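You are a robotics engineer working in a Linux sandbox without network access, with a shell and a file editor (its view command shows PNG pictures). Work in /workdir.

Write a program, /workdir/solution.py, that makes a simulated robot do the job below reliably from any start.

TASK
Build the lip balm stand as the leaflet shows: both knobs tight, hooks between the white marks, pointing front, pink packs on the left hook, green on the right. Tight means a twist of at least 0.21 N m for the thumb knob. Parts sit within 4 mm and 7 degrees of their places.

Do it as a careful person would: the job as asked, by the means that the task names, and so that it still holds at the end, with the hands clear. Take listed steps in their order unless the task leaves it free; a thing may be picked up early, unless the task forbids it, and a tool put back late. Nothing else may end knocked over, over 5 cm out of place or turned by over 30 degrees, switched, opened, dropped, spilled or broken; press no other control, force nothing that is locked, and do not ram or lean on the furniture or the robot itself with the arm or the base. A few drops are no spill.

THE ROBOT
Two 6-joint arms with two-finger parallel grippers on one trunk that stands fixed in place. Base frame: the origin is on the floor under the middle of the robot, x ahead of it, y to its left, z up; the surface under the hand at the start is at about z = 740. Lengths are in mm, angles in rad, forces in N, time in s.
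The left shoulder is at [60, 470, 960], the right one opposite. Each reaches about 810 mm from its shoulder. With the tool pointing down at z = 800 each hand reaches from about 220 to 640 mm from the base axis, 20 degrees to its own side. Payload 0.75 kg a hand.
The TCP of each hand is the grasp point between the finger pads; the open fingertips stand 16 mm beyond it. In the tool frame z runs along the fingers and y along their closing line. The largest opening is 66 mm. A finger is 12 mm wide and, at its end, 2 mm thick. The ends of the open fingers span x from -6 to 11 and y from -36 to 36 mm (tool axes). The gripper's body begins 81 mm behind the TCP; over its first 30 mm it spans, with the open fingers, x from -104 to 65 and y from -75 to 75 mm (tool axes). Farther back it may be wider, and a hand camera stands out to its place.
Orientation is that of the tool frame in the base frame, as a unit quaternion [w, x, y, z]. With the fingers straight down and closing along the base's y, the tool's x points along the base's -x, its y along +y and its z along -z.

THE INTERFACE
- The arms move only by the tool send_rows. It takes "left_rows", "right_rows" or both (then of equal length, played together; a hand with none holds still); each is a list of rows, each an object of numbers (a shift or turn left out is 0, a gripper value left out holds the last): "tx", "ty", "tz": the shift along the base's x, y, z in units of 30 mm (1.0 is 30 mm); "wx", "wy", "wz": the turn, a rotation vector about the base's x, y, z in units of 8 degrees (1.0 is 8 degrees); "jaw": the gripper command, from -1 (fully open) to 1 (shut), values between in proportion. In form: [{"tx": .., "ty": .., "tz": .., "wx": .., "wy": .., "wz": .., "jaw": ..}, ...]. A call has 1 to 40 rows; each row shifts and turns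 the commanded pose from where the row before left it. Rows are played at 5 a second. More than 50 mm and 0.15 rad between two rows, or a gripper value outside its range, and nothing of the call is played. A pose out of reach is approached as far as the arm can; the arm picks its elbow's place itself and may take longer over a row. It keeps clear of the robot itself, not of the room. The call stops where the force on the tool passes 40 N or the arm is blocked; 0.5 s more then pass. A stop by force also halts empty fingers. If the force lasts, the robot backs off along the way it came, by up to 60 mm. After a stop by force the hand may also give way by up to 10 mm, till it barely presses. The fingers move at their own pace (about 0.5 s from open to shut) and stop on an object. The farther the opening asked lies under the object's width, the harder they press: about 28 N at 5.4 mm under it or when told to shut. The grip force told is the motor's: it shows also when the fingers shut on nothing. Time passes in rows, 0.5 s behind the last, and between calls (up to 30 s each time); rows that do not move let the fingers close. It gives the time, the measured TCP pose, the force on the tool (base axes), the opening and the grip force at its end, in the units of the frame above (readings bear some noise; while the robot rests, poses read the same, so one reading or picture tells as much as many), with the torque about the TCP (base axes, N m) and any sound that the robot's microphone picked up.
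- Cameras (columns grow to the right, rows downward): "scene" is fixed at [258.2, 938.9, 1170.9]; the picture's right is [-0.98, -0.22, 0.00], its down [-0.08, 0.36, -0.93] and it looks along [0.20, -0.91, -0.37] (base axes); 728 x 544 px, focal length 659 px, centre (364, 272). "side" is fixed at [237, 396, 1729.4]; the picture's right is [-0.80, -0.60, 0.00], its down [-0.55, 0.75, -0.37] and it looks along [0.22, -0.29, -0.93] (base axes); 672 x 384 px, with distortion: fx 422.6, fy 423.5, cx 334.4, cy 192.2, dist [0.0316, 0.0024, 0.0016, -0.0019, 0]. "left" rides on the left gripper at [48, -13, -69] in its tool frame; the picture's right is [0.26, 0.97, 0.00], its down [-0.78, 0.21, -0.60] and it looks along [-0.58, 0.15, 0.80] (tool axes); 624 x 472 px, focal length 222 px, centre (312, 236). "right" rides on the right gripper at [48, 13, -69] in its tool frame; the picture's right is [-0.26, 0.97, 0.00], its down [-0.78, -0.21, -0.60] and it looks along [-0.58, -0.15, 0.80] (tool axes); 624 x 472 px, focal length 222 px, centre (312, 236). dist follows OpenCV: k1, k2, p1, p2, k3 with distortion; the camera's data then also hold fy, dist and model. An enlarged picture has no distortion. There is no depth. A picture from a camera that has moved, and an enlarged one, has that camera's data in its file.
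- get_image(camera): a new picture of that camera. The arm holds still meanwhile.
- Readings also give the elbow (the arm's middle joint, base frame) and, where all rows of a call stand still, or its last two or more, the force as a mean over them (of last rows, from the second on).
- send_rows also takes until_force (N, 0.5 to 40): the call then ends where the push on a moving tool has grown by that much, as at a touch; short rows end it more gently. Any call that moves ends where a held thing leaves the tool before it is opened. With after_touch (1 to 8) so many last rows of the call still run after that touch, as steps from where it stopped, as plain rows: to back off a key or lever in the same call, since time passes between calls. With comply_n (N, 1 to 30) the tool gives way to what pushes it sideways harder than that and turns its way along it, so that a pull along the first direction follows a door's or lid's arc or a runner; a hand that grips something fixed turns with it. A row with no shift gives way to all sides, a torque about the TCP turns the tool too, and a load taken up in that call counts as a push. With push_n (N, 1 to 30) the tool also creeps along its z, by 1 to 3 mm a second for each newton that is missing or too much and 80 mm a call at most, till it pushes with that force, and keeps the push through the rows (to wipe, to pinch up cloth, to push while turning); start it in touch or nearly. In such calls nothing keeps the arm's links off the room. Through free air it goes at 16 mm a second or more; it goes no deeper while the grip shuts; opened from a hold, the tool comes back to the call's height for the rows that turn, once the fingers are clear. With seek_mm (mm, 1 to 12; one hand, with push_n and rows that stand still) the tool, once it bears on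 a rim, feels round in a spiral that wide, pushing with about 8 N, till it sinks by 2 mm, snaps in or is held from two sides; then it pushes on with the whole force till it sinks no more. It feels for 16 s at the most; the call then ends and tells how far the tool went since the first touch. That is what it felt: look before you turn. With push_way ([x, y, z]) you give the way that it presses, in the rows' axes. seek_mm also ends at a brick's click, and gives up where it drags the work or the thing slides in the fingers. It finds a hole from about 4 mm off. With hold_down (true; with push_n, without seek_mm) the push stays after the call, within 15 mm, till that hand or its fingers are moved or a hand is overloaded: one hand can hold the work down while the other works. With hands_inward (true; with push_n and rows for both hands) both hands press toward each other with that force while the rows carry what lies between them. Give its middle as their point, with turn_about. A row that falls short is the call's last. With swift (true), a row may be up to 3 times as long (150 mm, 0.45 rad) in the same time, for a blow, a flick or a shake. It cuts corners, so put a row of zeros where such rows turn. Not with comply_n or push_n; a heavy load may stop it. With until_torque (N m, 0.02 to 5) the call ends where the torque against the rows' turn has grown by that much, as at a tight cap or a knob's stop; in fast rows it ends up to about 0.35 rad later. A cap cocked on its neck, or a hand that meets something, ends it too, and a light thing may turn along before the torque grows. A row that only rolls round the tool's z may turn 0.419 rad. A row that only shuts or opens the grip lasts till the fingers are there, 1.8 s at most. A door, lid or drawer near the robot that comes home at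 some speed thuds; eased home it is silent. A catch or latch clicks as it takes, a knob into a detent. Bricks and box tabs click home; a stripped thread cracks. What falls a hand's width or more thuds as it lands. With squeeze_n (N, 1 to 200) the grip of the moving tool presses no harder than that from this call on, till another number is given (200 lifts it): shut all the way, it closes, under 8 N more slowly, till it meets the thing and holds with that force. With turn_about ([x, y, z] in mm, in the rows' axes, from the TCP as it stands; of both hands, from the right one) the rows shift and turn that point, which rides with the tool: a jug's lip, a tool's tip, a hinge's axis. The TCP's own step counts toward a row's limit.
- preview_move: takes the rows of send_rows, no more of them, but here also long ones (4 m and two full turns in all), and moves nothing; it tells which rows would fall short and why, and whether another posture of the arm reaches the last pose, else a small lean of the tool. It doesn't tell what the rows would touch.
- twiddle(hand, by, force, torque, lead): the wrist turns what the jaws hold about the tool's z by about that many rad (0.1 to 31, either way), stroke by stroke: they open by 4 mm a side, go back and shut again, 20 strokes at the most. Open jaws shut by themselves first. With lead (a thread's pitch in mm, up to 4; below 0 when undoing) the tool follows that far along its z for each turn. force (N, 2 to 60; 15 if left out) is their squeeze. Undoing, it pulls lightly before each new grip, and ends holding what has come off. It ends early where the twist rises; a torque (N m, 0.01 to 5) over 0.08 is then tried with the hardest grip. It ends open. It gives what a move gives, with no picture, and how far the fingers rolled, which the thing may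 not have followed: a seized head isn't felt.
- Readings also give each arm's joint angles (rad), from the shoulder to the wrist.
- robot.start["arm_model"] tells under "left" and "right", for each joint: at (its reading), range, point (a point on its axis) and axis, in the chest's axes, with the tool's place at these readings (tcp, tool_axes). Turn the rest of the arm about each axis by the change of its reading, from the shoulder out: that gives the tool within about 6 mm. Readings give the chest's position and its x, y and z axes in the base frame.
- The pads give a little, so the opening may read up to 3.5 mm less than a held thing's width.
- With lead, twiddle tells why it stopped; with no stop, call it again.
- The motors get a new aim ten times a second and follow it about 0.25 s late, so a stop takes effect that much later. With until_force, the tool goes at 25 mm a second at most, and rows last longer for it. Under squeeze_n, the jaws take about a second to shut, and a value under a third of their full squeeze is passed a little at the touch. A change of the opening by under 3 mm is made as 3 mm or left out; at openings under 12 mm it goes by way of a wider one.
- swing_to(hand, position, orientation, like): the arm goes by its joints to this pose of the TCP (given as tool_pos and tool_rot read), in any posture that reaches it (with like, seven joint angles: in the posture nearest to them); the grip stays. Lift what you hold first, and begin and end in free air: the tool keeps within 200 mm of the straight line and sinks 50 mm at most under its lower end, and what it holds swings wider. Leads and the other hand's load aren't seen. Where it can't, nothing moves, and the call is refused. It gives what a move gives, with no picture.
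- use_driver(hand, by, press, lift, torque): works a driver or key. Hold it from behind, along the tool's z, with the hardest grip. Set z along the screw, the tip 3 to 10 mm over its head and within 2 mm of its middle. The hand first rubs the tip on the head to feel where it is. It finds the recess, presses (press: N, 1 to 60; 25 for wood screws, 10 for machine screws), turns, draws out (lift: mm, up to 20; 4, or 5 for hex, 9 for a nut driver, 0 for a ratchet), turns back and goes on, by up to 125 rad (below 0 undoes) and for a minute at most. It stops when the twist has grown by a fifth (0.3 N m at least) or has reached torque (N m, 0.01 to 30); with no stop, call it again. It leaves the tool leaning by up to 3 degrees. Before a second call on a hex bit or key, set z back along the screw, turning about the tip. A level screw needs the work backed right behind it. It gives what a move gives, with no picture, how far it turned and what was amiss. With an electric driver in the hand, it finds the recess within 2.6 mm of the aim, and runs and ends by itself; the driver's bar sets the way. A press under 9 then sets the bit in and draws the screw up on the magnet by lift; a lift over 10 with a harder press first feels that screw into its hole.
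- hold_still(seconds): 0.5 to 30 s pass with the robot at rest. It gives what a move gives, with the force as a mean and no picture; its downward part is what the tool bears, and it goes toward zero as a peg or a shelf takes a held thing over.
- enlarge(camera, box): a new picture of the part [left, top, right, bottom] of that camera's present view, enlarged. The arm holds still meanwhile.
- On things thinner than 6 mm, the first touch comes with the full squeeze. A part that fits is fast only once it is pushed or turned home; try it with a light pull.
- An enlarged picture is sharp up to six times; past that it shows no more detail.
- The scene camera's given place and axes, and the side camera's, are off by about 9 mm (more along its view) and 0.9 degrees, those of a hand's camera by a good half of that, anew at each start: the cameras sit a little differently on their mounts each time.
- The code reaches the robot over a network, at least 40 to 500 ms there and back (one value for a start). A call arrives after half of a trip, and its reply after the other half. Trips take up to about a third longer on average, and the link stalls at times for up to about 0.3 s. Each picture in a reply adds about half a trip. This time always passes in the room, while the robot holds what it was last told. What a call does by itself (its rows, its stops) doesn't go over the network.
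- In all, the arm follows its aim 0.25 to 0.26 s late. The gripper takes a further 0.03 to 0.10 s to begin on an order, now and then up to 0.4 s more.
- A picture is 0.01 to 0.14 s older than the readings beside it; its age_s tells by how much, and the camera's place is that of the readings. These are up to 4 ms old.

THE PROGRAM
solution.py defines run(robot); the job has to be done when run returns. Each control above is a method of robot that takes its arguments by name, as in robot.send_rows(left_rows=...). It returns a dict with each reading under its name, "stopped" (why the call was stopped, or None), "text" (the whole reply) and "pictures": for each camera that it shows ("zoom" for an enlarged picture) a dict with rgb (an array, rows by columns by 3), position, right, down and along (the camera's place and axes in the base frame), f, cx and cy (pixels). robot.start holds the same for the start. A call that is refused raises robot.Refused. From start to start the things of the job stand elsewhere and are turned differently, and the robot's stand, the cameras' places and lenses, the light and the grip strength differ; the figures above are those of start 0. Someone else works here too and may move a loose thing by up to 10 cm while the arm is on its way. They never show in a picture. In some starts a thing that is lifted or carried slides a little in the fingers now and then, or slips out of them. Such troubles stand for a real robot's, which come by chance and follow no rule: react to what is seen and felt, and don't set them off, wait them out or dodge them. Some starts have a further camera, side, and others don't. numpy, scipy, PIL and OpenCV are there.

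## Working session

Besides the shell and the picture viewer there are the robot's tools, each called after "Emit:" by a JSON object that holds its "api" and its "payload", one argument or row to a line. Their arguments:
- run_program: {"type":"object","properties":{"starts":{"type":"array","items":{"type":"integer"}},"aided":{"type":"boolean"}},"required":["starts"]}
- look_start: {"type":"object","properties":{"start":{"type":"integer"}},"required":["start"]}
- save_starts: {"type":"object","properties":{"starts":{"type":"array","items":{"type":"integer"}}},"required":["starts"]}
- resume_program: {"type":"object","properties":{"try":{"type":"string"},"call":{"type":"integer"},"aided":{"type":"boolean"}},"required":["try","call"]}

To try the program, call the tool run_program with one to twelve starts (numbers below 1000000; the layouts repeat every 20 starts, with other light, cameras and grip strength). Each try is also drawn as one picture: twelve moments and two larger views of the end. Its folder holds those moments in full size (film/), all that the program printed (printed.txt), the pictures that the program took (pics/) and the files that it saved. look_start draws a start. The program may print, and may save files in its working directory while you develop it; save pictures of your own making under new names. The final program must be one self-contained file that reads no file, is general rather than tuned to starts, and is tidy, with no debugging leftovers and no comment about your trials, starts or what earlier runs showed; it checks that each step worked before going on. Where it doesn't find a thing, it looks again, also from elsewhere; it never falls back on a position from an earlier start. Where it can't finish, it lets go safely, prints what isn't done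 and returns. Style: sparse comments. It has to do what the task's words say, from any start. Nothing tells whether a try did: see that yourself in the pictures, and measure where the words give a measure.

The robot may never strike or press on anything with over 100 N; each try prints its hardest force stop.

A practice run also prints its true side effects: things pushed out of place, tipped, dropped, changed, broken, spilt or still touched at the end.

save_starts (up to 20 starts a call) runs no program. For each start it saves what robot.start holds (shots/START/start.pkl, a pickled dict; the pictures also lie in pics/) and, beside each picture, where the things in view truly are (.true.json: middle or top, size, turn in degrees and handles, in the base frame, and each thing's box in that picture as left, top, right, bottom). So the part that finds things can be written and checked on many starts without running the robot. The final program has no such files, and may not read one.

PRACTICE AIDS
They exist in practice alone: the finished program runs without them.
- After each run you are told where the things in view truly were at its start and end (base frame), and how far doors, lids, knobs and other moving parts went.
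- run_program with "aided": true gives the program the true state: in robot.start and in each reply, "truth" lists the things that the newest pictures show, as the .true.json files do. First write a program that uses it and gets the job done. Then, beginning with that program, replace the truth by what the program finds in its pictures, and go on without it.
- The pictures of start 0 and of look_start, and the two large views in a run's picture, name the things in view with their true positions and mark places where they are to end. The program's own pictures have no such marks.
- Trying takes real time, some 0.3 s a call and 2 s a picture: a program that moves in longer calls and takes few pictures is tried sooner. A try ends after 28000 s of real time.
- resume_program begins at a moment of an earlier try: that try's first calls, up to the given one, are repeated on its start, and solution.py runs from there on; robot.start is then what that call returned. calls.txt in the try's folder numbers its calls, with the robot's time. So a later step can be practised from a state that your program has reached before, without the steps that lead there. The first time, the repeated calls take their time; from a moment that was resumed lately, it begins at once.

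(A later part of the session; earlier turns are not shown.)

```bash
cd /workdir; cat src/e_arm.py
```

```text
import heapq
from d_vision import *

# ---------------------------------------------------------------- the arms

# Balls (x, y, z, radius) that fill a finger, with y from its tip's inner edge, and the rest of the hand.
FINGER_BALLS = np.array([[x, (16 - z) * 0.094 + r, z, r] for z, r, xs in [
    (15, 1.1, (-0.5, 3.6, 7.8)), (11, 1.8, (-1.3, 3.3, 7.9)), (5.5, 2.8, (-2.2, 3, 8)), (-2, 4.1, (-3.5, 2.3, 8.2)),
    (-12, 5.9, (-5, 1.6, 8.4)), (-24, 8, (-7, 8.6)), (-38, 11, (-9, 14)), (-52, 12.5, (-13, 2, 17)), (-68, 13, (-9, 10))]
    for x in xs])
HAND_BALLS = np.array(
    [[x, y, -90, 14] for x in (-10, 10) for y in np.linspace(-63, 63, 7)]
    + [[x, y, z, 6] for x in (-17, 17) for y in (-71, 71) for z in (-83, -97)]
    + [[x, y, -97, 12] for x in (-22, 23) for y in (-30, 0, 30)]
    + [[57, 0, -83, 16], [36, 0, -88, 9], [-6, 0, -120, 30], [-48, 0, -125, 16]]
    + [[x, y, z, 23] for x, z in ((-94, -115), (-74, -124)) for y in (-6, 6)]
    + [[0, 0, -160, 36], [0, 0, -200, 38]], float) + [0, 0, 0, 4]
LIMB_RADIUS = 42.0
PAD = np.array([3.4, 0, 11])
# For each joint: the lead that overcomes its friction, its give per N m, its sag per N m of weight and its play.
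BAND = np.array([1.5, 20, 7.5, 2, 3, 2.5]) / 1000
GIVE = np.array([23, 3.8, 4.4, 12.8, 27, 96]) / 1000
SAG = np.array([0, -2.7, -1.9, -8, -6.5, 0]) / 1000
PLAY = np.array([0.8, 0.8, 1.2, 2, 2, 2]) / 1000
DRIFT, WANDER = np.array([1.5, 4, 3.5, 2.5, 3, 3.5]) / 1000, np.array([1, 2.3, 2.4, 2, 3, 2]) / 1000


def hand_shape(side):
    s = Shape()
    s.box([-34, -77, -103], [36, 77, -77], weight=0)
    s.box([52, side * 14 - 14, -98], [73, side * 14 + 14, -76], weight=0)
    s.box([-115, -24, -142], [-30, 24, -95], weight=0)
    s.box([-35, -28, -230], [28, 28, -100], weight=0)
    return s.finish()


class Arm:
    """One arm. Postures are joint readings; the belief holds how its base and joints truly differ from them."""

    def __init__(self, world, hand):
        self.world, self.belief, self.hand = world, world.belief, hand
        start = world.robot.start
        self.chain, self.side = Chain(start, hand), -1 if hand == "left" else 1
        self.shape = hand_shape(self.side)
        self.base = Body(self.belief)
        self.base.place(None, shift(self.chain.shoulder), [7, 5, 1.5, 0.003, 0.003, 0.005])
        self.offsets, self.play = self.belief.grow(6), self.belief.grow(6)
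        self.belief.reset(self.offsets, np.diag(np.square([0.008, 0.006, 0.008, 0.04, 0.04, 0.04])))
        self.q = np.full(6, 99.0)
        self.read(start)
        self.camera = Camera(self.belief, start, hand, self)
        self.load, self.holding, self.ahead, self.servo = None, 0.0, [], Belief()
        self.slip, self.bias, self.band = (self.servo.grow(6) for _ in range(3))
        self.servo.reset(self.band, np.diag((0.2 * BAND) ** 2))
        self.resume(0.003)

    def read(self, reply):
        # The joints are told more coarsely than the tool's place.
        q = np.array(reply[self.hand + "_joint angles"])[Chain.JOINTS]
        M, J = self.chain.jacobian(q)
        fine = J[:3].T @ np.linalg.solve(J[:3] @ J[:3].T + 4e4 * np.eye(3), reply[self.hand + "_tool_pos"] - M[:3, 3])
        last, self.q, self.width = self.q, q + fine, reply[self.hand + "_width"]
        self.twist = -np.array(reply[self.hand + "_torque"]) @ M[:3, 2]
        self.belief.fade(self.play, np.exp(-np.abs(self.q - last).max() / 0.6), PLAY)

    def errors(self, x=None):
        x = self.belief.x if x is None else x
        return nudge(self.base.local, x[self.base.part]) @ inverse(self.base.local), x[self.offsets] + x[self.play]

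    def state(self, x):
        base, offsets = self.errors(x)
        M, by_joint = self.chain.jacobian(self.q + offsets)
        J = np.zeros((6, len(x)))
        J[:, self.base.part] = lever(M[:3, 3] - self.chain.shoulder)
        J[:, self.offsets] = J[:, self.play] = by_joint
        return base @ M, J

    def pose_at(self, Q, x=None):
        base, offsets = self.errors(x)
        return base @ self.chain.pose(Q + offsets)

    @property
    def pose(self):
        return self.pose_at(self.q)

    def solve(self, M):
        base, offsets = self.errors()
        return self.chain.solve(inverse(base) @ M) - offsets

    def finger_balls(self, width):
        return np.concatenate([FINGER_BALLS * [1, s, 1, 1] + [0, s * width / 2, 0, 0] for s in (-1, 1)])

    def hand_balls(self, width):
        body = HAND_BALLS.copy()
        body[body[:, 0] > 30, 1] = 14 * self.side
        return body if width is None else np.r_[self.finger_balls(width), body]

    def limbs(self, Q):
        """Shoulder, elbow and wrist."""
        base, offsets = self.errors()
        links = self.chain.links(Q + offsets, 3)
        elbow, wrist = apply(base @ links[1], self.chain.elbow), apply(base @ links[2], self.chain.wrist)
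        return self.chain.shoulder + 0 * elbow, elbow, wrist

    def limb_balls(self, Q):
        shoulder, elbow, wrist = (p[..., None, :] for p in self.limbs(Q))
        t = np.linspace(0.16, 1, 7)[:, None]
        limb = np.concatenate([wrist + t * (elbow - wrist), elbow + t * (shoulder - elbow)], -2)
        return np.concatenate([limb, np.full(limb.shape[:-1] + (1,), LIMB_RADIUS)], -1)

    def balls(self, Q, width):
        """Balls that fill the arm, the hand and its load."""
        hand = np.r_[self.hand_balls(width), self.world.load_balls(self)]
        return np.concatenate([moved_balls(self.pose_at(Q), hand), self.limb_balls(Q)], -2)

    def solids(self, x):
        """What of this arm may hide things from a camera."""
        M, joints = self.pose_at(self.q, x), self.limbs(self.q)
        out = carried(self.shape.solids, M)
        for s, name in ((-1, "fingera"), (1, "fingerb")):
            out += carried(SHAPES[name].solids, M @ shift(0, s * self.width / 2, 0))
        for a, b in zip(joints, joints[1:]):
            planes = np.c_[np.r_[np.eye(3), -np.eye(3)], [-32, -32, -norm(b - a) - 25, -32, -32, -25]]
            out += carried([planes], facing(b - a, np.cross(Z, b - a), a))
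        return out

    def sag(self, q):
        """How far the command has to lie beyond the joints for them to bear the arm's weight."""
        links = np.array(self.chain.links(q))
        axes = (links[:, :3, :3] @ self.chain.axes[:, :, None])[..., 0]
        points = (links[:, :3, :3] @ self.chain.points[:, :, None])[..., 0] + links[:, :3, 3]
        masses = [(5.4, points[2], 2), (5.4, points[4], 3), (9.1, apply(links[5] @ self.chain.home, [-9, 0, -110]), 6)]
        return SAG * sum(weight * (np.cross(p - points, -Z) * axes).sum(1) * (np.arange(6) < joints) / 1000
                         for weight, p, joints in masses)

    def send(self, aims, width=None, **options):
        rows = []
        for aim in aims:
            for step in between(self.aim, aim, 49, 0.44 if options.get("swift") else 0.148):
                d = gap(self.aim, step) / np.repeat([30, 8 * DEG], 3)
                rows.append(dict(zip(("tx", "ty", "tz", "wx", "wy", "wz"), map(float, d))))
                self.aim = step
        if width is not None:
            rows = [dict(row, jaw=float(1 - np.clip(width, 0, 66) / 33)) for row in rows]
        for k in range(0, len(rows), 40):
            reply = self.world.call("send_rows", **{self.hand + "_rows": rows[k:k + 40]}, **options)
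            stopped = reply["stopped"] or "out of reach" in reply["text"]
            if stopped:
                self.resume()
            if self.load and ("left the tool" in (reply["stopped"] or "") or self.width < 0.6 * self.holding - 0.3):
                part = self.load
                self.world.forget(part)
                raise Trouble("the %s has slipped out" % part.kind)
            if stopped:
                return False
        return True

    def by_slip(self):
        """How the joints' targets change with a shift of the commanded pose and a turn in its own axes."""
        M, J = self.chain.jacobian(self.q)
        return np.linalg.solve(J, block_diag(np.eye(3), M[:3, :3]))

    def resume(self, doubt=0.012):
        """The robot doesn't tell its commanded pose; at the start and after a stop it is reckoned from the joints."""
        self.aim, self.sense, self.learnt = self.chain.pose(self.q + self.sag(self.q)), np.zeros(6), self.q
        A = np.linalg.inv(self.by_slip())
        self.servo.reset(self.slip, A @ np.diag((0.6 * BAND + doubt) ** 2) @ A.T)
        self.servo.reset(self.bias, np.diag(DRIFT ** 2))

    def learn(self):
        """Corrects that reckoning, and the leads, from where the joints have come to rest in free air."""
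        servo, moved = self.servo, self.q - self.learnt
        servo.fade(self.bias, np.exp(-np.abs(moved).max() / 0.3), DRIFT)
        servo.P[self.bias, self.bias] += np.diag((0.4 * DRIFT) ** 2)
        A = np.c_[-self.by_slip(), np.eye(6), np.diag(self.sense)]
        noise = np.diag(WANDER ** 2 + (0.5 * BAND) ** 2 * (self.sense == 0))
        miss, spread = self.chain.solve(self.aim) - self.lead(self.q), A @ servo.P @ A.T + noise
        gain = servo.P @ A.T @ np.linalg.inv(spread + noise * max(0, miss @ np.linalg.solve(spread, miss) / 8 - 1))
        servo.x, servo.P = servo.x + gain @ miss, servo.P - gain @ A @ servo.P
        slip, self.learnt = servo.x[self.slip].copy(), self.q
        self.aim, servo.x[self.slip] = nudge(self.aim, np.r_[slip[:3], self.aim[:3, :3] @ slip[3:]]), 0

    def lead(self, q):
        return q + self.sag(q) + self.servo.x[self.bias] + (BAND + self.servo.x[self.band]) * self.sense

    def drive(self, path, width=None, force=0 * Z, point=PAD, **options):
        """Goes through these postures, leading each joint by its friction and by its share of a force at point."""
        aims, last = [], self.q
        for q, F in zip(path, np.broadcast_to(force, (len(path), 3))):
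            moving = np.abs(q - last) > 0.001
            self.sense, last = np.where(moving, np.sign(q - last), self.sense), np.where(moving, q, last)
            M, J = self.chain.jacobian(q)
            wrench = np.r_[F, np.cross(M[:3, :3] @ point, F)]
            aims.append(self.chain.pose(self.lead(q) + GIVE * (J.T @ wrench) / 1000))
        return self.send(aims, width, **options)

    def press(self, force, point=PAD):
        """Presses where the hand is, and eases off again."""
        ramp = np.array([0.2, 0.4, 0.6, 0.8, 1, 1, 1])[:, None]
        self.drive([self.q] * len(ramp), force=ramp * force, point=point)
        self.drive([self.q] * 3, force=np.array([[0.6], [0.3], [0]]) * force, point=point)

    def line(self, M, step=8.0, **options):
        path = self.solve(np.array(between(self.pose, M, step, step / 200)))
        if not self.chain.follows(np.r_[[self.q], path]):
            raise Trouble("the straight way is out of reach")
        self.world.make_room(self, path)
        return self.drive(path, **options)

    def settle(self, M, point=PAD, tolerance=1.0, rounds=3):
        """Brings the hand to M in free air, judged at this point of the tool's frame."""
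        for _ in range(rounds):
            miss, q = gap(self.pose @ shift(point), M @ shift(point)), self.solve(M)
            if norm(miss[:3]) < tolerance and norm(miss[3:]) < tolerance / 70:
                break
            self.learnt = self.q
            self.drive([q, q])
            self.learn()
        return norm(apply(self.pose, point) - apply(M, point))

    def grip(self, width, **options):
        self.send([self.aim] * 3, width, **options)

    def spaced(self, corners, step):
        """Postures along straight joint moves through corners, at most step mm of the hand's way apart."""
        out = [corners[0]]
        for a, b in zip(corners, corners[1:]):
            M = self.chain.pose(np.linspace(a, b, 9))
            way = max(max(norm(d[:3]), 300 * norm(d[3:])) for d in map(gap, M, M[1:]))
            out += list(np.linspace(a, b, int(8 * way / step) + 2)[1:])
        return np.array(out)

    def paced(self, corners, clearance):
        """One posture for each row: slow at the corners and near things, fast in the open."""
        path = []
        for ends in zip(corners, corners[1:]):
            Q = self.spaced(ends, 5)
            k, last = 0, len(Q) - 1
            speed = np.clip(0.15 * clearance(Q) + 1, 1.5, 6 if self.load else 8.5)
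            speed[[0, -1]] = 1.5
            away = np.abs(np.arange(len(Q)) - np.arange(len(Q))[:, None])
            speed = np.sqrt(speed ** 2 + 4 * away).min(1)
            while k < last:
                k = min(last, k + speed[int(k)])
                path.append(Q[0] + (Q[-1] - Q[0]) * k / last)
        return path


def moved_balls(M, balls):
    centres = apply(M, balls[:, :3])
    return np.concatenate([centres, np.broadcast_to(balls[:, 3:], centres.shape[:-1] + (1,))], -1)


def ball_gap(a, b):
    """The least distance between two sets of balls, for each set in a."""
    pa, pb = a[..., :3].astype(np.float32), np.swapaxes(b[..., :3], -1, -2).astype(np.float32)
    square = (pa * pa).sum(-1)[..., None] + (pb * pb).sum(-2)[..., None, :] - 2 * pa @ pb
    return ((np.sqrt(np.maximum(square, 0)) - b[..., None, :, 3].astype(np.float32)).min(-1) - a[..., 3]).min(-1)


def block_gap(balls, blocks):
    """The least distance from the table and the blocks, for each set of balls; 60 stands for more."""
    flat = balls.reshape(-1, 4).astype(np.float32)
    least = np.minimum(flat[:, 2] - TABLE, 60 + flat[:, 3])
    points, low, high = np.ascontiguousarray(flat[:, :3].T), flat[:, :3].min(0) - 100, flat[:, :3].max(0) + 100
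    for pose, half in blocks:
        extent = np.abs(pose[:3, :3]) @ half
        if (pose[:3, 3] + extent > low).all() and (pose[:3, 3] - extent < high).all():
            back = inverse(pose)[:3].astype(np.float32)
            d = np.abs(back[:, :3] @ points + back[:, 3:]) - half[:, None].astype(np.float32)
            inside = np.minimum(d.max(0), 0)
            np.maximum(d, 0, out=d)
            least = np.minimum(least, np.sqrt((d * d).sum(0)) + inside)
    return (least - flat[:, 3]).reshape(balls.shape[:-1]).min(-1)


def route(arm, start, goal, clearance, margin=22.0):
    """A way in joint space that keeps the margin, or as much of it as its ends have; None if there is none."""
    ends, rng = np.array([start, goal]), np.random.default_rng(0)
    have, poses = clearance(ends) - 1.5, arm.pose_at(ends)
    probes = np.array([[0, 0, 0], [0, 120, -90], [-120, 0, -90.0]])

    def free(Q):
        away = norm(apply(arm.pose_at(Q), probes)[:, None] - apply(poses, probes)).max(-1)
        return clearance(Q) >= np.minimum(margin, (have + 0.15 * np.maximum(away - 10, 0)).min(1))

    if free(arm.spaced(ends, 14)).all():
        return ends
    near = [shift(0, 0, up) @ M @ shift(0, 0, -back) for M in poses for up in (0, 40, 100, 180) for back in (0, 40, 100)]
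    mixed = start + rng.uniform(-0.1, 1.1, (260, 6)) * (goal - start) + rng.normal(0, 0.25, (260, 6)) - [0, 0.15, 0, 0, 0, 0]
    nodes = np.r_[arm.solve(np.array(near)), mixed]
    nodes = nodes[arm.chain.slack(nodes) > 0]
    nodes = np.r_[ends, nodes[free(nodes)]] if len(nodes) else ends
    cost = norm((nodes[:, None] - nodes) * [500, 500, 350, 170, 200, 150])
    queue, before, checks = [(0.0, 0.0, 0, 0)], {}, 0
    while queue and 1 not in before and checks < 900:
        _, spent, node, parent = heapq.heappop(queue)
        if node in before:
            continue
        checks += 1
        if node == parent or free(arm.spaced(nodes[[parent, node]], 14)).all():
            before[node] = parent
            for other in set(range(len(nodes))) - set(before):
                total = spent + cost[node, other] + 30
                heapq.heappush(queue, (total + 1.5 * cost[other, 1] - 1e4 * (other == 1), total, other, node))
    if 1 not in before:
        return None
    chain = [1]
    while chain[-1]:
        chain.append(before[chain[-1]])
    return nodes[chain[::-1]]
```

```bash
cd /workdir; cat src/f_world.py
```

```text
from e_arm import *

# ---------------------------------------------------------------- the world and looking at it

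LYING = np.array([1, 1, 0.05, 0.0004, 0.0004, 0.015])
IN_HAND = np.array([1.5, 0.5, 2.5, 0.025, 0.05, 0.025])
SLIP = np.array([2.5, 0.2, 2.5, 0.008, 0.08, 0.008])


class World:
    def __init__(self, robot):
        self.robot, self.belief, self.things = robot, Belief(), []
        self.arms = [Arm(self, hand) for hand in HANDS]
        self.scene = Camera(self.belief, robot.start, "scene")
        self.fingers = [Body(self.belief, kind) for kind in ("fingera", "fingerb")]
        self.room = [(shift(0, 0, TABLE), np.array([170, 800, 90]))]
        self.random = np.random.default_rng(0)

    def call(self, name, **arguments):
        reply = getattr(self.robot, name)(**arguments)
        if "left_joint angles" in reply:
            for arm in self.arms:
                arm.read(reply)
        return reply

    def other(self, arm):
        return self.arms[arm is self.arms[0]]

    def add(self, kind, parent, local, sigmas):
        body = Body(self.belief, kind)
        body.place(parent, local, sigmas)
        self.things.append(body)
        return body

    def all(self, *kinds):
        return [body for body in self.things if body.kind in kinds]

    def members(self, body):
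        """The body and all that it carries."""
        return [body] + [member for thing in self.things if thing.parent is body for member in self.members(thing)]

    def forget(self, body):
        for member in self.members(body):
            self.things.remove(member)
        for arm in self.arms:
            arm.load = None if arm.load is body else arm.load

    def furnish(self):
        """Adds what is to be kept clear of: the leaning leaflet, the things beyond the rack and the shirts."""
        rack = self.all("rack")[0].pose[:3, 3]
        leaflet = shift(rack[0] + 172, rack[1], TABLE) @ spin(30 * DEG * Y) @ shift(100, 0, 150)
        self.room += [(leaflet, np.array([100, 560, 170])), (shift(rack + [0, 280, 0]), np.array([300, 220, 220])),
                      (shift(450, -680, TABLE), np.array([300, 250, 80]))]

    # ---- keeping clear

    def blocks(self, skip=()):
        out = list(self.room)
        for body in self.things:
            if body not in skip and body.parent not in self.arms:
                M = body.pose
                out += [(M @ pose, half) for pose, half in body.shape.blocks]
        return out

    def load_balls(self, arm):
        return moved_balls(arm.load.seat, arm.load.shape.balls) if arm.load else np.zeros((0, 4))

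    def clearance(self, arm, width, skip=(), alone=False, load=True):
        """A function that tells how much room the arm has in postures Q."""
        blocks, other = self.blocks(skip), self.other(arm)
        hand = np.r_[arm.hand_balls(width), self.load_balls(arm)[:None if load else 0]]
        far = hand[(hand[:, 2] > -140) & ((np.arange(len(hand)) % 3 == 0) | (hand[:, 3] > 9))]
        others = np.r_[moved_balls(other.pose, other.hand_balls(other.width)), other.limb_balls(other.q)]
        if other.load and other.load not in skip:
            others = np.r_[others, moved_balls(other.pose, self.load_balls(other))]

        def room(Q):
            M, limb = arm.pose_at(Q), arm.limb_balls(Q)
            balls = np.concatenate([moved_balls(M, hand), limb[:, :-2]], 1)
            least = np.minimum(block_gap(balls, blocks), ball_gap(moved_balls(M, far), limb[:, 1:]) + 30)
            return least if alone else np.minimum(least, ball_gap(balls, others) - 4)
        return room

    def travel(self, arm, goal, width=None):
        """Takes the arm to a posture by a free way; the other arm makes room if it has to."""
        for attempt in range(4):
            room = self.clearance(arm, max(arm.width, width or 0))
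            alone = self.clearance(arm, max(arm.width, width or 0), alone=True)(goal[None])[0]
            way = room(goal[None])[0] >= min(alone, 12) - 1 or attempt
            way = route(arm, arm.q, goal, room, 28 if attempt < 2 else 14) if way else None
            if way is None:
                if attempt == 0 and not self.parked(self.other(arm)):
                    self.park(self.other(arm))
                continue
            if arm.load:
                arm.load.loosen(SLIP, apply(inverse(arm.load.seat), PAD))
            if not arm.drive(arm.paced(way, room), width):
                raise Trouble("the %s arm was stopped on its way" % arm.hand)
            arm.learn()
            return
        raise Trouble("no free way for the %s arm" % arm.hand)

    def make_room(self, arm, path):
        """Sends the other arm away if it is idle and stands near this path."""
        other = self.other(arm)
        if not other.load and ball_gap(arm.balls(path, arm.width), other.balls(other.q, other.width)).min() < 10:
            self.park(other)

    def rest(self, arm):
        return arm.solve(facing(-Z, Y, [270, -arm.side * 350, 1090]))

    def parked(self, arm):
        return np.abs(arm.q - self.rest(arm)).max() < 0.15

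    def park(self, arm):
        room = self.clearance(arm, arm.width)
        way = route(arm, arm.q, self.rest(arm), room, 28)
        way = route(arm, arm.q, self.rest(arm), room, 8) if way is None else way
        if way is None or not arm.drive(arm.paced(way, room)):
            raise Trouble("the %s arm can't withdraw" % arm.hand)

    # ---- looking

    def cover(self, body, x):
        out = [solid for arm in self.arms for solid in arm.solids(x)]
        for thing in self.things:
            if thing is not body:
                out += carried(thing.shape.solids, thing.state(x)[0] if thing.parent else nudge(thing.local, x[thing.part]))
        return out

    def snap(self, camera, points=None, margin=15.0):
        if points is not None:
            box, lens = camera.lens.framing(points, margin)
            if lens.f > 1.1 * camera.lens.f:
                return Picture(self.call("enlarge", camera=camera.name, box=[int(v) for v in box])["pictures"]["zoom"], camera)
        return Picture(self.call("get_image", camera=camera.name)["pictures"][camera.name], camera)

    def fit(self, picture, *bodies, least=0.4):
        """Matches the bodies in the picture: True if they are there, False if not, None if it can't show."""
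        match = Match(self.belief, [(picture, body) for body in bodies], self.cover).run()
        if match.count < 14:
            return None
        if match.quality >= least:
            match.accept()
        return match.quality >= least

    def look(self, camera, bodies, points, margin=15.0):
        picture, seen = self.snap(camera, points, margin), {}
        for body in bodies:
            seen[body] = self.fit(picture, body)
            for slide in (2.5, 6):
                if seen[body] is False and body.parent in self.arms:
                    kept = self.belief.P.copy()
                    body.loosen(slide * SLIP * [1, 1, 1, 1, min(1, 3 / slide), 1], apply(inverse(body.seat), PAD))
                    seen[body] = self.fit(picture, body, least=0.5)
                    self.belief.P = self.belief.P if seen[body] else kept
        return seen

    def gauge_fingers(self, arm):
        """Finds where the hand's camera sits from the fingers that it sees."""
        for width in (36, 64):
            arm.grip(width)
            picture = self.snap(arm.camera, apply(arm.pose, [[0, -width / 2, 10], [0, width / 2, 10], [0, 0, -15]]), 22)
            for finger, side in zip(self.fingers, (-1, 1)):
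                finger.place(arm, shift(0, side * arm.width / 2, 0), [0.2, 0.4, 0.2, 0.001, 0.001, 0.001])
            match = Match(self.belief, [(picture, finger) for finger in self.fingers], lambda body, x: []).run()
            if match.quality > 0.5:
                match.accept()

    def doubt(self, a, b, point, tolerances):
        """The derivative by the state of how a lies against b at point, in units of the tolerances."""
        (A, Ja), (B, Jb) = a.state(self.belief.x), b.state(self.belief.x)
        J = (lever(point - A[:3, 3]) @ Ja - lever(point - B[:3, 3]) @ Jb) / np.array(tolerances)[:, None]
        return J

    def promise(self, lens, bodies, J):
        """The doubt that a picture through this lens would leave."""
        match = Match(self.belief, [(lens, body) for body in bodies], self.cover)
        information = np.eye(len(match.z))
        for m in match.sample(match.z):
            if len(m.edge) >= 14:
                information += (m.across.T * (0.6 * m.credit / m.sigma ** 2)) @ m.across
        gain = J @ match.basis
        return np.trace(J @ self.belief.P @ J.T - gain @ (np.eye(len(match.z)) - np.linalg.inv(information)) @ gain.T)

    def viewpoints(self, arm, points, tried, count=14, steep=(0.05, 1.2)):
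        """Free postures from which the arm's camera sees most of these points."""
        n, centre = 1500, points.mean(0)
        azimuth, rise = self.random.uniform(0, 2 * np.pi, n), self.random.uniform(*steep, n)
        ways = np.c_[np.cos(azimuth) * np.cos(rise), np.sin(azimuth) * np.cos(rise), np.sin(rise)]
        near = max(170, 1.5 * norm(points - centre).max())
        distance = self.random.uniform(near, near + 230, n)
        eyes = centre + ways * distance[:, None]
        down = unit(np.cross(ways, self.random.normal(size=(n, 3))))
        C = np.tile(np.eye(4), (n, 1, 1))
        C[:, :3] = np.stack([np.cross(down, -ways), down, -ways, eyes], -1)
        Q = arm.solve(C @ spin(-0.4 * X) @ inverse(arm.camera.seat))
        fresh = np.min([1 - ways @ unit(eye - centre) for eye in tried] + [np.ones(n)], 0) > 0.04
        order = np.flatnonzero((arm.chain.slack(Q) > 0.12) & fresh)[:160]
        other = self.other(arm)
        if len(order):
            order = order[self.clearance(arm, arm.width)(Q[order]) > 25]
        if len(order):
            swept = other.balls(np.array([other.q, *other.ahead]), other.width)[:, ::2].reshape(-1, 4)
            order = order[ball_gap(arm.balls(Q[order], arm.width)[:, ::2], swept) > 25]
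        solids = other.solids(self.belief.x) + [s for b in self.all("rack") for s in carried(b.shape.solids, b.pose)]
        cost = [hidden(points, eyes[k], solids).mean() + distance[k] / 900 + np.abs(Q[k] - arm.q).max() / 12 for k in order]
        chosen = []
        for k in order[np.argsort(cost)]:
            if len(chosen) < count and all(ways[k] @ ways[j] < 0.96 for j in chosen):
                chosen.append(k)
        return Q[chosen]

    def best_view(self, arm, bodies, points, J, tried, **options):
        now, scores = arm.q, []
        candidates = self.viewpoints(arm, points, tried, **options)
        for arm.q in candidates:
            left = self.promise(arm.camera.lens.framing(points, 15)[1], bodies, J)
            scores.append(np.log(left) + 0.08 * np.abs(arm.q - now).max())
        arm.q = now
        return candidates[np.argmin(scores)] if scores else None

    def survey(self, a, b, points, tolerances, watcher, moves=3, also=()):
        """Looks, and moves the watcher to look again, till it is known how a lies against b."""
        bodies = [body for body in (*also, b, a) if body not in self.arms]
        cameras, tried, votes, others = [self.scene] + [arm.camera for arm in self.arms], [], [], []
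        for move in range(moves + 1):
            while cameras:
                J = self.doubt(a, b, points.mean(0), tolerances)
                now = np.trace(J @ self.belief.P @ J.T)
                left = [self.promise(camera.lens.framing(points, 15)[1], bodies, J) for camera in cameras]
                if any(votes) and (now < 1 or min(left) > 0.93 * now):
                    break
                camera = cameras.pop(int(np.argmin(left)))
                seen = self.look(camera, bodies, points)
                votes.append(seen[a])
                others.append(seen.get(b))
                tried.append(camera.pose[:3, 3])
            J = self.doubt(a, b, points.mean(0), tolerances)
            if move == moves or not watcher or any(votes) and np.trace(J @ self.belief.P @ J.T) < 1 or votes.count(False) >= 4:
                break
            goal = self.best_view(watcher, bodies, points, J, tried)
            if goal is None:
                break
            self.travel(watcher, goal)
            cameras = [watcher.camera]
        if not any(votes):
            raise Missing(a)
        if not any(others) and others.count(False) >= 2:
            raise Missing(b)
```

```bash
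cd /workdir; cat src/g_plan.py
```

```text
from collections import namedtuple
from f_world import *

# ---------------------------------------------------------------- choosing grasps

BACK, LIFT = shift(0, 0, -45), shift(0, 0, 45)
SOCKET_X, STAND_Y, FLOOR_Z, SHOULDER_Z, BAR_Z, STUD_Z, HOOK_X = 98.0, 30.0, 12.0, 202.3, 222.55, 236.0, 42.0
HOLE = np.array([0, 0, 102.1])
FOOT_RIM, FOOT_GYRATION = oblong(118, 77) + 8 * Z, 95.0
HANDY, ALOFT = frame(rotation(-90 * DEG * Z), [450, 140, TABLE]), shift(0, 0, 1e3)
KNOB_GRIP, STROKE_STEP, LEAD = 12.5 * Z, 0.135, 1.25 / (2 * np.pi)


Grip = namedtuple("Grip", "pose width entry span cost")
Grip.__doc__ = "The tool's pose in a part's frame and the opening, while it holds and as it comes, and a price."


def grips(points, closing, approach, pitches, width, cost):
    out = []
    for point, pitch, flip in itertools.product(points, pitches, (1, -1)):
        pose = facing(rotation(closing * pitch * DEG) @ approach, flip * closing, point) @ shift(-PAD)
        out.append(Grip(pose, width, pose, width, cost(np.array(point), abs(pitch))))
    return out


def post_grips():
    """A post that lies close to something tall is taken askew; it rolls flat against the pads."""
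    out, places = [], np.outer([45, 75, 100, 125, 150, 175], Z)
    for closing, approach in [(X, Y), (X, -Y), (Y, X), (Y, -X)]:
        def price(point, pitch):
            return abs(point[2] - 110) / 60 + pitch / 60
        out += grips(places, closing, approach, range(-60, 61, 15), 16, price)
        for roll in np.array([-24, -14, 14, 24]) * DEG:
            for grip in grips(places[:4] - 12 * abs(roll) * approach, closing, approach, range(-45, 46, 15), 16, price):
                out.append(grip._replace(entry=spin(roll * Z) @ grip.pose, span=round(16 + 12 * abs(roll)), cost=grip.cost + 6 * abs(roll)))
    return out


def all_grips(kind):
    ring = range(-165, 181, 15)
    if kind == "post":
        return post_grips()
    if kind == "bar":
        points = [(x, 0, 10) for x in (-60, -30, 0, 30, 60)]
        return (grips(points, Y, -Z, ring, 6, lambda p, a: abs(p[0]) / 25 + a / 120)
                + grips(points, Z, Y, ring, 20, lambda p, a: abs(p[0]) / 25 + 1.5))
    if kind == "knob":
        round_ = sum((grips([KNOB_GRIP], rotation(Z * a * DEG) @ X, -Z, ring, 30, lambda p, a: a / 40) for a in range(0, 180, 15)), [])
        return [grip._replace(pose=grip.pose @ shift(PAD * X), entry=grip.pose @ shift(PAD * X)) for grip in round_]
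    if kind == "hook":
        return (grips([(0, 0, -1), (-9, 0, -5), (9, 0, -5)], Y, -Z, range(-105, 106, 15), 12, lambda p, a: abs(p[0]) / 15)
                + sum((grips([rod_point(y) for y in (24, 45, 68)], rotation(Y * roll * DEG) @ X, Y, ring, 4,
                             lambda p, a: 0.6 - p[1] / 60 + abs(roll) / 90) for roll in range(-60, 91, 15)), []))
    points = [(s * x, 0, z) for s in (-1, 1) for x, z in ((16, 104), (16, 87), (20, 55), (20, 28))] + [(0, 0, 7), (0, 0, 86)]
    return grips(points, Y, -Z, ring, 2, lambda p, a: 0.6 * (p[2] < 80))


def stacked(grips):
    return Grip(*(np.array(values) for values in zip(*grips)))


def pick(grips, k):
    return Grip(*(values[k] for values in grips))


def fitting_grips(arm, kind):
    """The grips at which only the pads meet the part."""
    grips = stacked(all_grips(kind))
    blocks, good = [(ALOFT @ pose, half) for pose, half in SHAPES[kind].blocks], np.zeros(len(grips.pose), bool)
    for width in set(grips.width):
        k = grips.width == width
        good[k] = block_gap(moved_balls(ALOFT @ grips.pose[k], arm.hand_balls(width + 6)), blocks) > 1.4
    return pick(grips, good)


Plan = namedtuple("Plan", "cost arm grip meeting second", defaults=(None, None))


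class Planner:
    def __init__(self, world):
        self.world = world
        self.grips = {kind: fitting_grips(world.arms[0], kind) for kind in ("post", "bar", "knob", "hook", "pink", "green")}

    def price(self, arm, tools, widths, skip, spare=6.0):
        """What it costs the arm to go along each row of tool poses; infinite where it can't."""
        Q = arm.solve(tools)
        slack = arm.chain.slack(Q).min(1)
        smooth = np.abs(np.diff(Q, axis=1)).max((1, 2)) < 0.9
        cost, blocks = np.full(len(tools), np.inf), self.world.blocks(skip)
        body = self.world.clearance(arm, None, skip, alone=True, load=False)
        for width in set(widths):
            k = np.flatnonzero((slack > 0.05) & smooth & (widths == width))
            if len(k):
                fingers = block_gap(moved_balls(tools[k], arm.finger_balls(width + spare)), blocks).min(1)
                k, fingers = k[fingers > 0.6], fingers[fingers > 0.6]
            if len(k):
                room = body(Q[k].reshape(-1, 6)).reshape(len(k), -1).min(1)
                cost[k] = np.where(room > 1, 8 / (np.abs(room) + 3) + 1.5 / (fingers + 0.5) + 0.12 / slack[k], np.inf)
        return cost

    def taking(self, arm, part, grips):
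        at = part.pose @ grips.entry
        return self.price(arm, np.stack([at @ BACK, at @ shift(0, 0, -20), at, LIFT @ at], 1), grips.span, [part])

    def putting(self, arm, part, ways, grips):
        """For each grip the price of the best of the ways, and that way's number."""
        costs = []
        for way in ways:
            tools = np.array(way) @ grips.pose[:, None]
            costs.append(self.price(arm, np.concatenate([tools, tools[:, -1:] @ BACK], 1), grips.width, [part]))
        return np.min(costs, 0), np.argmin(costs, 0)

    def meeting(self, giver, taker, part, given, taken):
        """Where the part can pass from one hand to the other with these grips: a price and the part's pose."""
        world, n = self.world, 1500
        H = np.tile(np.eye(4), (n, 1, 1))
        H[:, :3, :3] = Rotation.from_quat(world.random.normal(size=(n, 4))).as_matrix()
        H[:, :3, 3] = world.random.uniform([270, -230, 880], [480, 230, 1130], (n, 3)) - H[:, :3, :3] @ part.shape.middle
        Q = [arm.solve(np.stack([H @ grip.pose @ BACK, H @ grip.pose], 1)) for arm, grip in ((giver, given), (taker, taken))]
        slack = np.minimum(giver.chain.slack(Q[0]), taker.chain.slack(Q[1])).min(1)
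        slack[np.abs(np.diff(np.concatenate(Q, 2), axis=1)).max((1, 2)) > 0.6] = 0
        k = np.argsort(-slack)[:50]
        k = k[slack[k] > 0.12]
        if not len(k):
            return np.inf, None
        a, b = Q[0][k, 1], Q[1][k, 1]
        rooms = [world.clearance(arm, 30, [part], alone=True, load=False)(q) for arm, q in ((giver, a), (taker, b))]
        rooms += [block_gap(moved_balls(H[k], part.shape.balls), world.blocks([part])),
                  ball_gap(giver.limb_balls(a), taker.limb_balls(b)),
                  ball_gap(moved_balls(H[k], part.shape.balls), np.concatenate([giver.limb_balls(a), taker.limb_balls(b)], 1))]
        room = np.min(rooms, 0)
        cost = np.where(room > 20, 20 / np.maximum(room, 1) + 0.15 / slack[k], np.inf)
        return cost.min(), H[k[cost.argmin()]]

    def passing(self, giver, part, given, first, second):
        """The cheapest change of hands, from the grips given at the prices first to any grip at the prices second."""
        taker, grips, pairs, plans = self.world.other(giver), self.grips[part.kind], [], []
        second = np.where(grips.span == grips.width, second, np.inf)
        options = [[k for k in np.argsort(cost)[:150] if np.isfinite(cost[k])] for cost in (first, second)]
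        if not all(options):
            return None
        theirs = np.array([np.concatenate([moved_balls(grips.pose[j] @ shift(0, 0, back), taker.hand_balls(grips.width[j] + 14))
                                           for back in (0, -25)]) for j in options[1]])
        for i in options[0]:
            room = ball_gap(theirs, moved_balls(given.pose[i], giver.hand_balls(given.width[i] + 10)))
            opposed = grips.pose[options[1], :3, 2] @ given.pose[i, :3, 2]
            pairs += [(first[i] + second[j] + 25 / r + max(0, o), i, j) for j, r, o in zip(options[1], room, opposed) if r > 6]
        for cost, i, j in sorted(pairs)[:40]:
            if len(plans) < 4:
                extra, pose = self.meeting(giver, taker, part, pick(given, i), pick(grips, j))
                plans += [Plan(cost + extra + 2.5, giver, pick(given, i), pose, pick(grips, j))] * bool(np.isfinite(extra))
        return min(plans, key=lambda plan: plan.cost, default=None)

    def held(self, part):
        pose, width = inverse(part.seat), max(part.parent.width, 0)
        return stacked([Grip(pose, width, pose, width, 0.0)])

    def plan(self, part, ways):
        """How to get the part into a hand that can take it along one of the ways; None if there is no way."""
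        world, grips, plans = self.world, self.grips[part.kind], []
        puts = {arm: self.putting(arm, part, ways, grips)[0] + grips.cost for arm in world.arms}
        if part.parent in world.arms:
            given = self.held(part)
            plans.append(Plan(self.putting(part.parent, part, ways, given)[0][0], part.parent, pick(given, 0)))
            takes = {part.parent: np.zeros(1)}
        else:
            given, takes = grips, {arm: self.taking(arm, part, grips) for arm in world.arms}
            for arm in world.arms:
                k = np.argmin(takes[arm] + puts[arm])
                plans.append(Plan((takes[arm] + puts[arm])[k], arm, pick(grips, k)))
        for arm in takes:
            first, second = takes[arm] + given.cost * 0.7, puts[world.other(arm)]
            if first.min() + second.min() + 3.5 < min(plan.cost for plan in plans):
                plans += filter(None, [self.passing(arm, part, given, first, second)])
        for arm in takes:
            # The other hand can hold the part while this one changes its grip.
            if np.isfinite(puts[arm]).any() and not np.isfinite([plan.cost for plan in plans]).any():
                second = grips.cost + 8 + world.random.uniform(0, 2, len(grips.cost))
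                plans += filter(None, [self.passing(arm, part, given, takes[arm] + given.cost * 0.7, second)])
        best = min(plans, key=lambda plan: plan.cost)
        return best if np.isfinite(best.cost) else None

    def reaches(self, place, foot):
        """Whether some hand can serve the place with the foot where it is."""
        grips = self.grips[place.kind]
        ways = place.ways(foot.pose)
        if place.kind == "knob" and self.stroke(place.part, foot.pose @ place.nominal)[0] is None:
            return False
        return any((self.putting(arm, None, ways, grips)[0] < 5).sum() >= 3 for arm in self.world.arms)

    def drag(self, foot):
        """The pull at a socket or post that brings the foot nearest to facing the robot: hand, fork, the foot's poses and the way."""
        world, stand, options = self.world, self.world.members(foot), []
        rim = np.linspace(FOOT_RIM, np.roll(FOOT_RIM, -1, 0), 16).reshape(-1, 3) @ np.eye(3, 4)
        blocks = [(ALOFT @ pose, half) for pose, half in world.blocks(stand)]

        def room(M):
            return block_gap(moved_balls(ALOFT @ M, rim), blocks)

        def awkwardness(M):
            d = gap(M, HANDY)
            return np.hypot(norm(d[:2]) / 100, d[5] / 0.8)

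        least, now = min(15, room(foot.pose) - 1), awkwardness(foot.pose)
        for side, way in itertools.product((-1, 1), unit(circle(1, 16))):
            pin, poses = np.array([side * SOCKET_X, STAND_Y, 32]), [foot.pose]
            pin[2] += 30 * any(post.seat[0, 3] * side > 0 for post in stand if post.kind == "post")
            turn = np.cross(pin, way) * Z / FOOT_GYRATION ** 2
            step = nudge(np.eye(4), np.r_[way, turn] * 10 / norm(way + np.cross(turn, pin)))
            while len(poses) < 11 and room(poses[-1] @ step) > least:
                poses.append(poses[-1] @ step)
                if len(poses) in (5, 7, 9, 11) and awkwardness(poses[-1]) < now - 0.1:
                    options.append((awkwardness(poses[-1]), pin, way, np.array(poses)))
        for _, pin, way, poses in sorted(options, key=lambda option: option[0]):
            forks = stacked(grips([pin], way, -Z, range(-80, 81, 10), 30 if pin[2] > 48 else 40, lambda p, a: 0))
            along = np.concatenate([poses[::2] @ forks.pose[:, None], (poses[-1] @ forks.pose @ BACK)[:, None]], 1)
            costs = [self.price(arm, np.stack([along[:, 0] @ BACK, along[:, 0]], 1), forks.width, [], 12)
                     + self.price(arm, along, forks.width, stand, 25) for arm in world.arms]
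            hand, k = np.unravel_index(np.argmin(costs), np.shape(costs))
            if costs[hand][k] < 3.5:
                return world.arms[hand], pick(forks, k), poses, way
        return None

    def stroke(self, knob, pose):
        """The hand and its poses, in the frame of the knob at pose, for the best clockwise stroke."""
        best = 0, None, None
        for arm, pitch in ((a, p) for p in sorted(range(-70, 71, 10), key=abs) for a in self.world.arms):
            grip = facing(rotation(X * pitch * DEG) @ -Z, X, KNOB_GRIP) @ shift(-PAD * [0.4, 0, 1])
            grips = np.array([spin(-Z * STROKE_STEP * k) @ grip for k in range(100)])
            tools, run = pose @ grips, 0
            ways = np.stack([tools @ shift(0, 0, -25), tools], 1)
            free = self.price(arm, ways, np.full(100, 31), [knob], 12) < 3.2
            smooth = np.r_[False, np.abs(np.diff(arm.solve(tools), axis=0)).max(1) < 0.33]
            for k in range(100):
                run = free[k] * (run * smooth[k] + 1)
                score = run / (1 + abs(pitch) / 40)
                if run >= 5 and score > best[0]:
                    best = score, arm, grips[k + 1 - run:k + 1]
            if best[0] > 35:
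                break
        return best[1:]


# ---------------------------------------------------------------- where the parts go

def rod_point(y):
    """The middle of a hook's rod at this distance before the bar."""
    return np.array([0, -y, np.interp(y, [G['hf'], G['hl'], G['hty']], np.array([0, G['hs'], G['htz']]) - G['hz'])])


class Place:
    """A part's seat in the frame of the place that carries it, and the way in; turns counts its like-looking turns."""

    def __init__(self, name, kind, on, seat, way, turns=1):
        self.name, self.kind, self.on, self.seat, self.way, self.turns = name, kind, on, seat, np.array(way), turns
        self.under = on.nominal if on else np.eye(4)
        self.nominal, self.part, self.done = self.under @ seat, None, False

    def turn(self, k):
        return spin(Z * 2 * np.pi * k / self.turns)

    def ways(self, foot):
        return [foot @ self.under @ self.way @ self.turn(k) for k in range(self.turns)]


def leaflet_steps():
    """The foot's place, and the places of each step. The foot's front is -y, its left -x."""
    def lowered(name, kind, on, point, heights, turns):
        return Place(name, kind, on, shift(point), [shift(point + h * Z) for h in heights], turns)

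    def hung(row, colour, hook, depth):
        way = [shift(rod_point(y) - HOLE) for y in (G['hty'] + 25, G['hty'], G['hl'], depth)]
        return Place("%s %s pack" % (row, colour), colour, hook, shift(0, 0, -3.9) @ way[-1], way)

    sides = (("left", -1), ("right", 1))
    foot = Place("foot", "foot", None, np.eye(4), [])
    posts = [lowered(name + " post", "post", foot, [s * SOCKET_X, STAND_Y, FLOOR_Z], (73, 48, 0), 4) for name, s in sides]
    bar = lowered("cross bar", "bar", foot, [0, STAND_Y, SHOULDER_Z], (67, 42, 0), 2)
    knobs = [lowered(name + " knob", "knob", post, [0, 0, BAR_Z - FLOOR_Z], (47, 22, 8), 5) for (name, _), post in zip(sides, posts)]
    hooks = [lowered(name + " hook", "hook", bar, [s * HOOK_X, 0, 20], (48, 23, 0), 1) for name, s in sides]
    rows = [[hung(row, colour, hook, depth) for colour, hook in zip(("pink", "green"), hooks)] for row, depth in (("rear", 28), ("front", 58))]
    return foot, [posts, [bar], knobs, hooks] + rows
```

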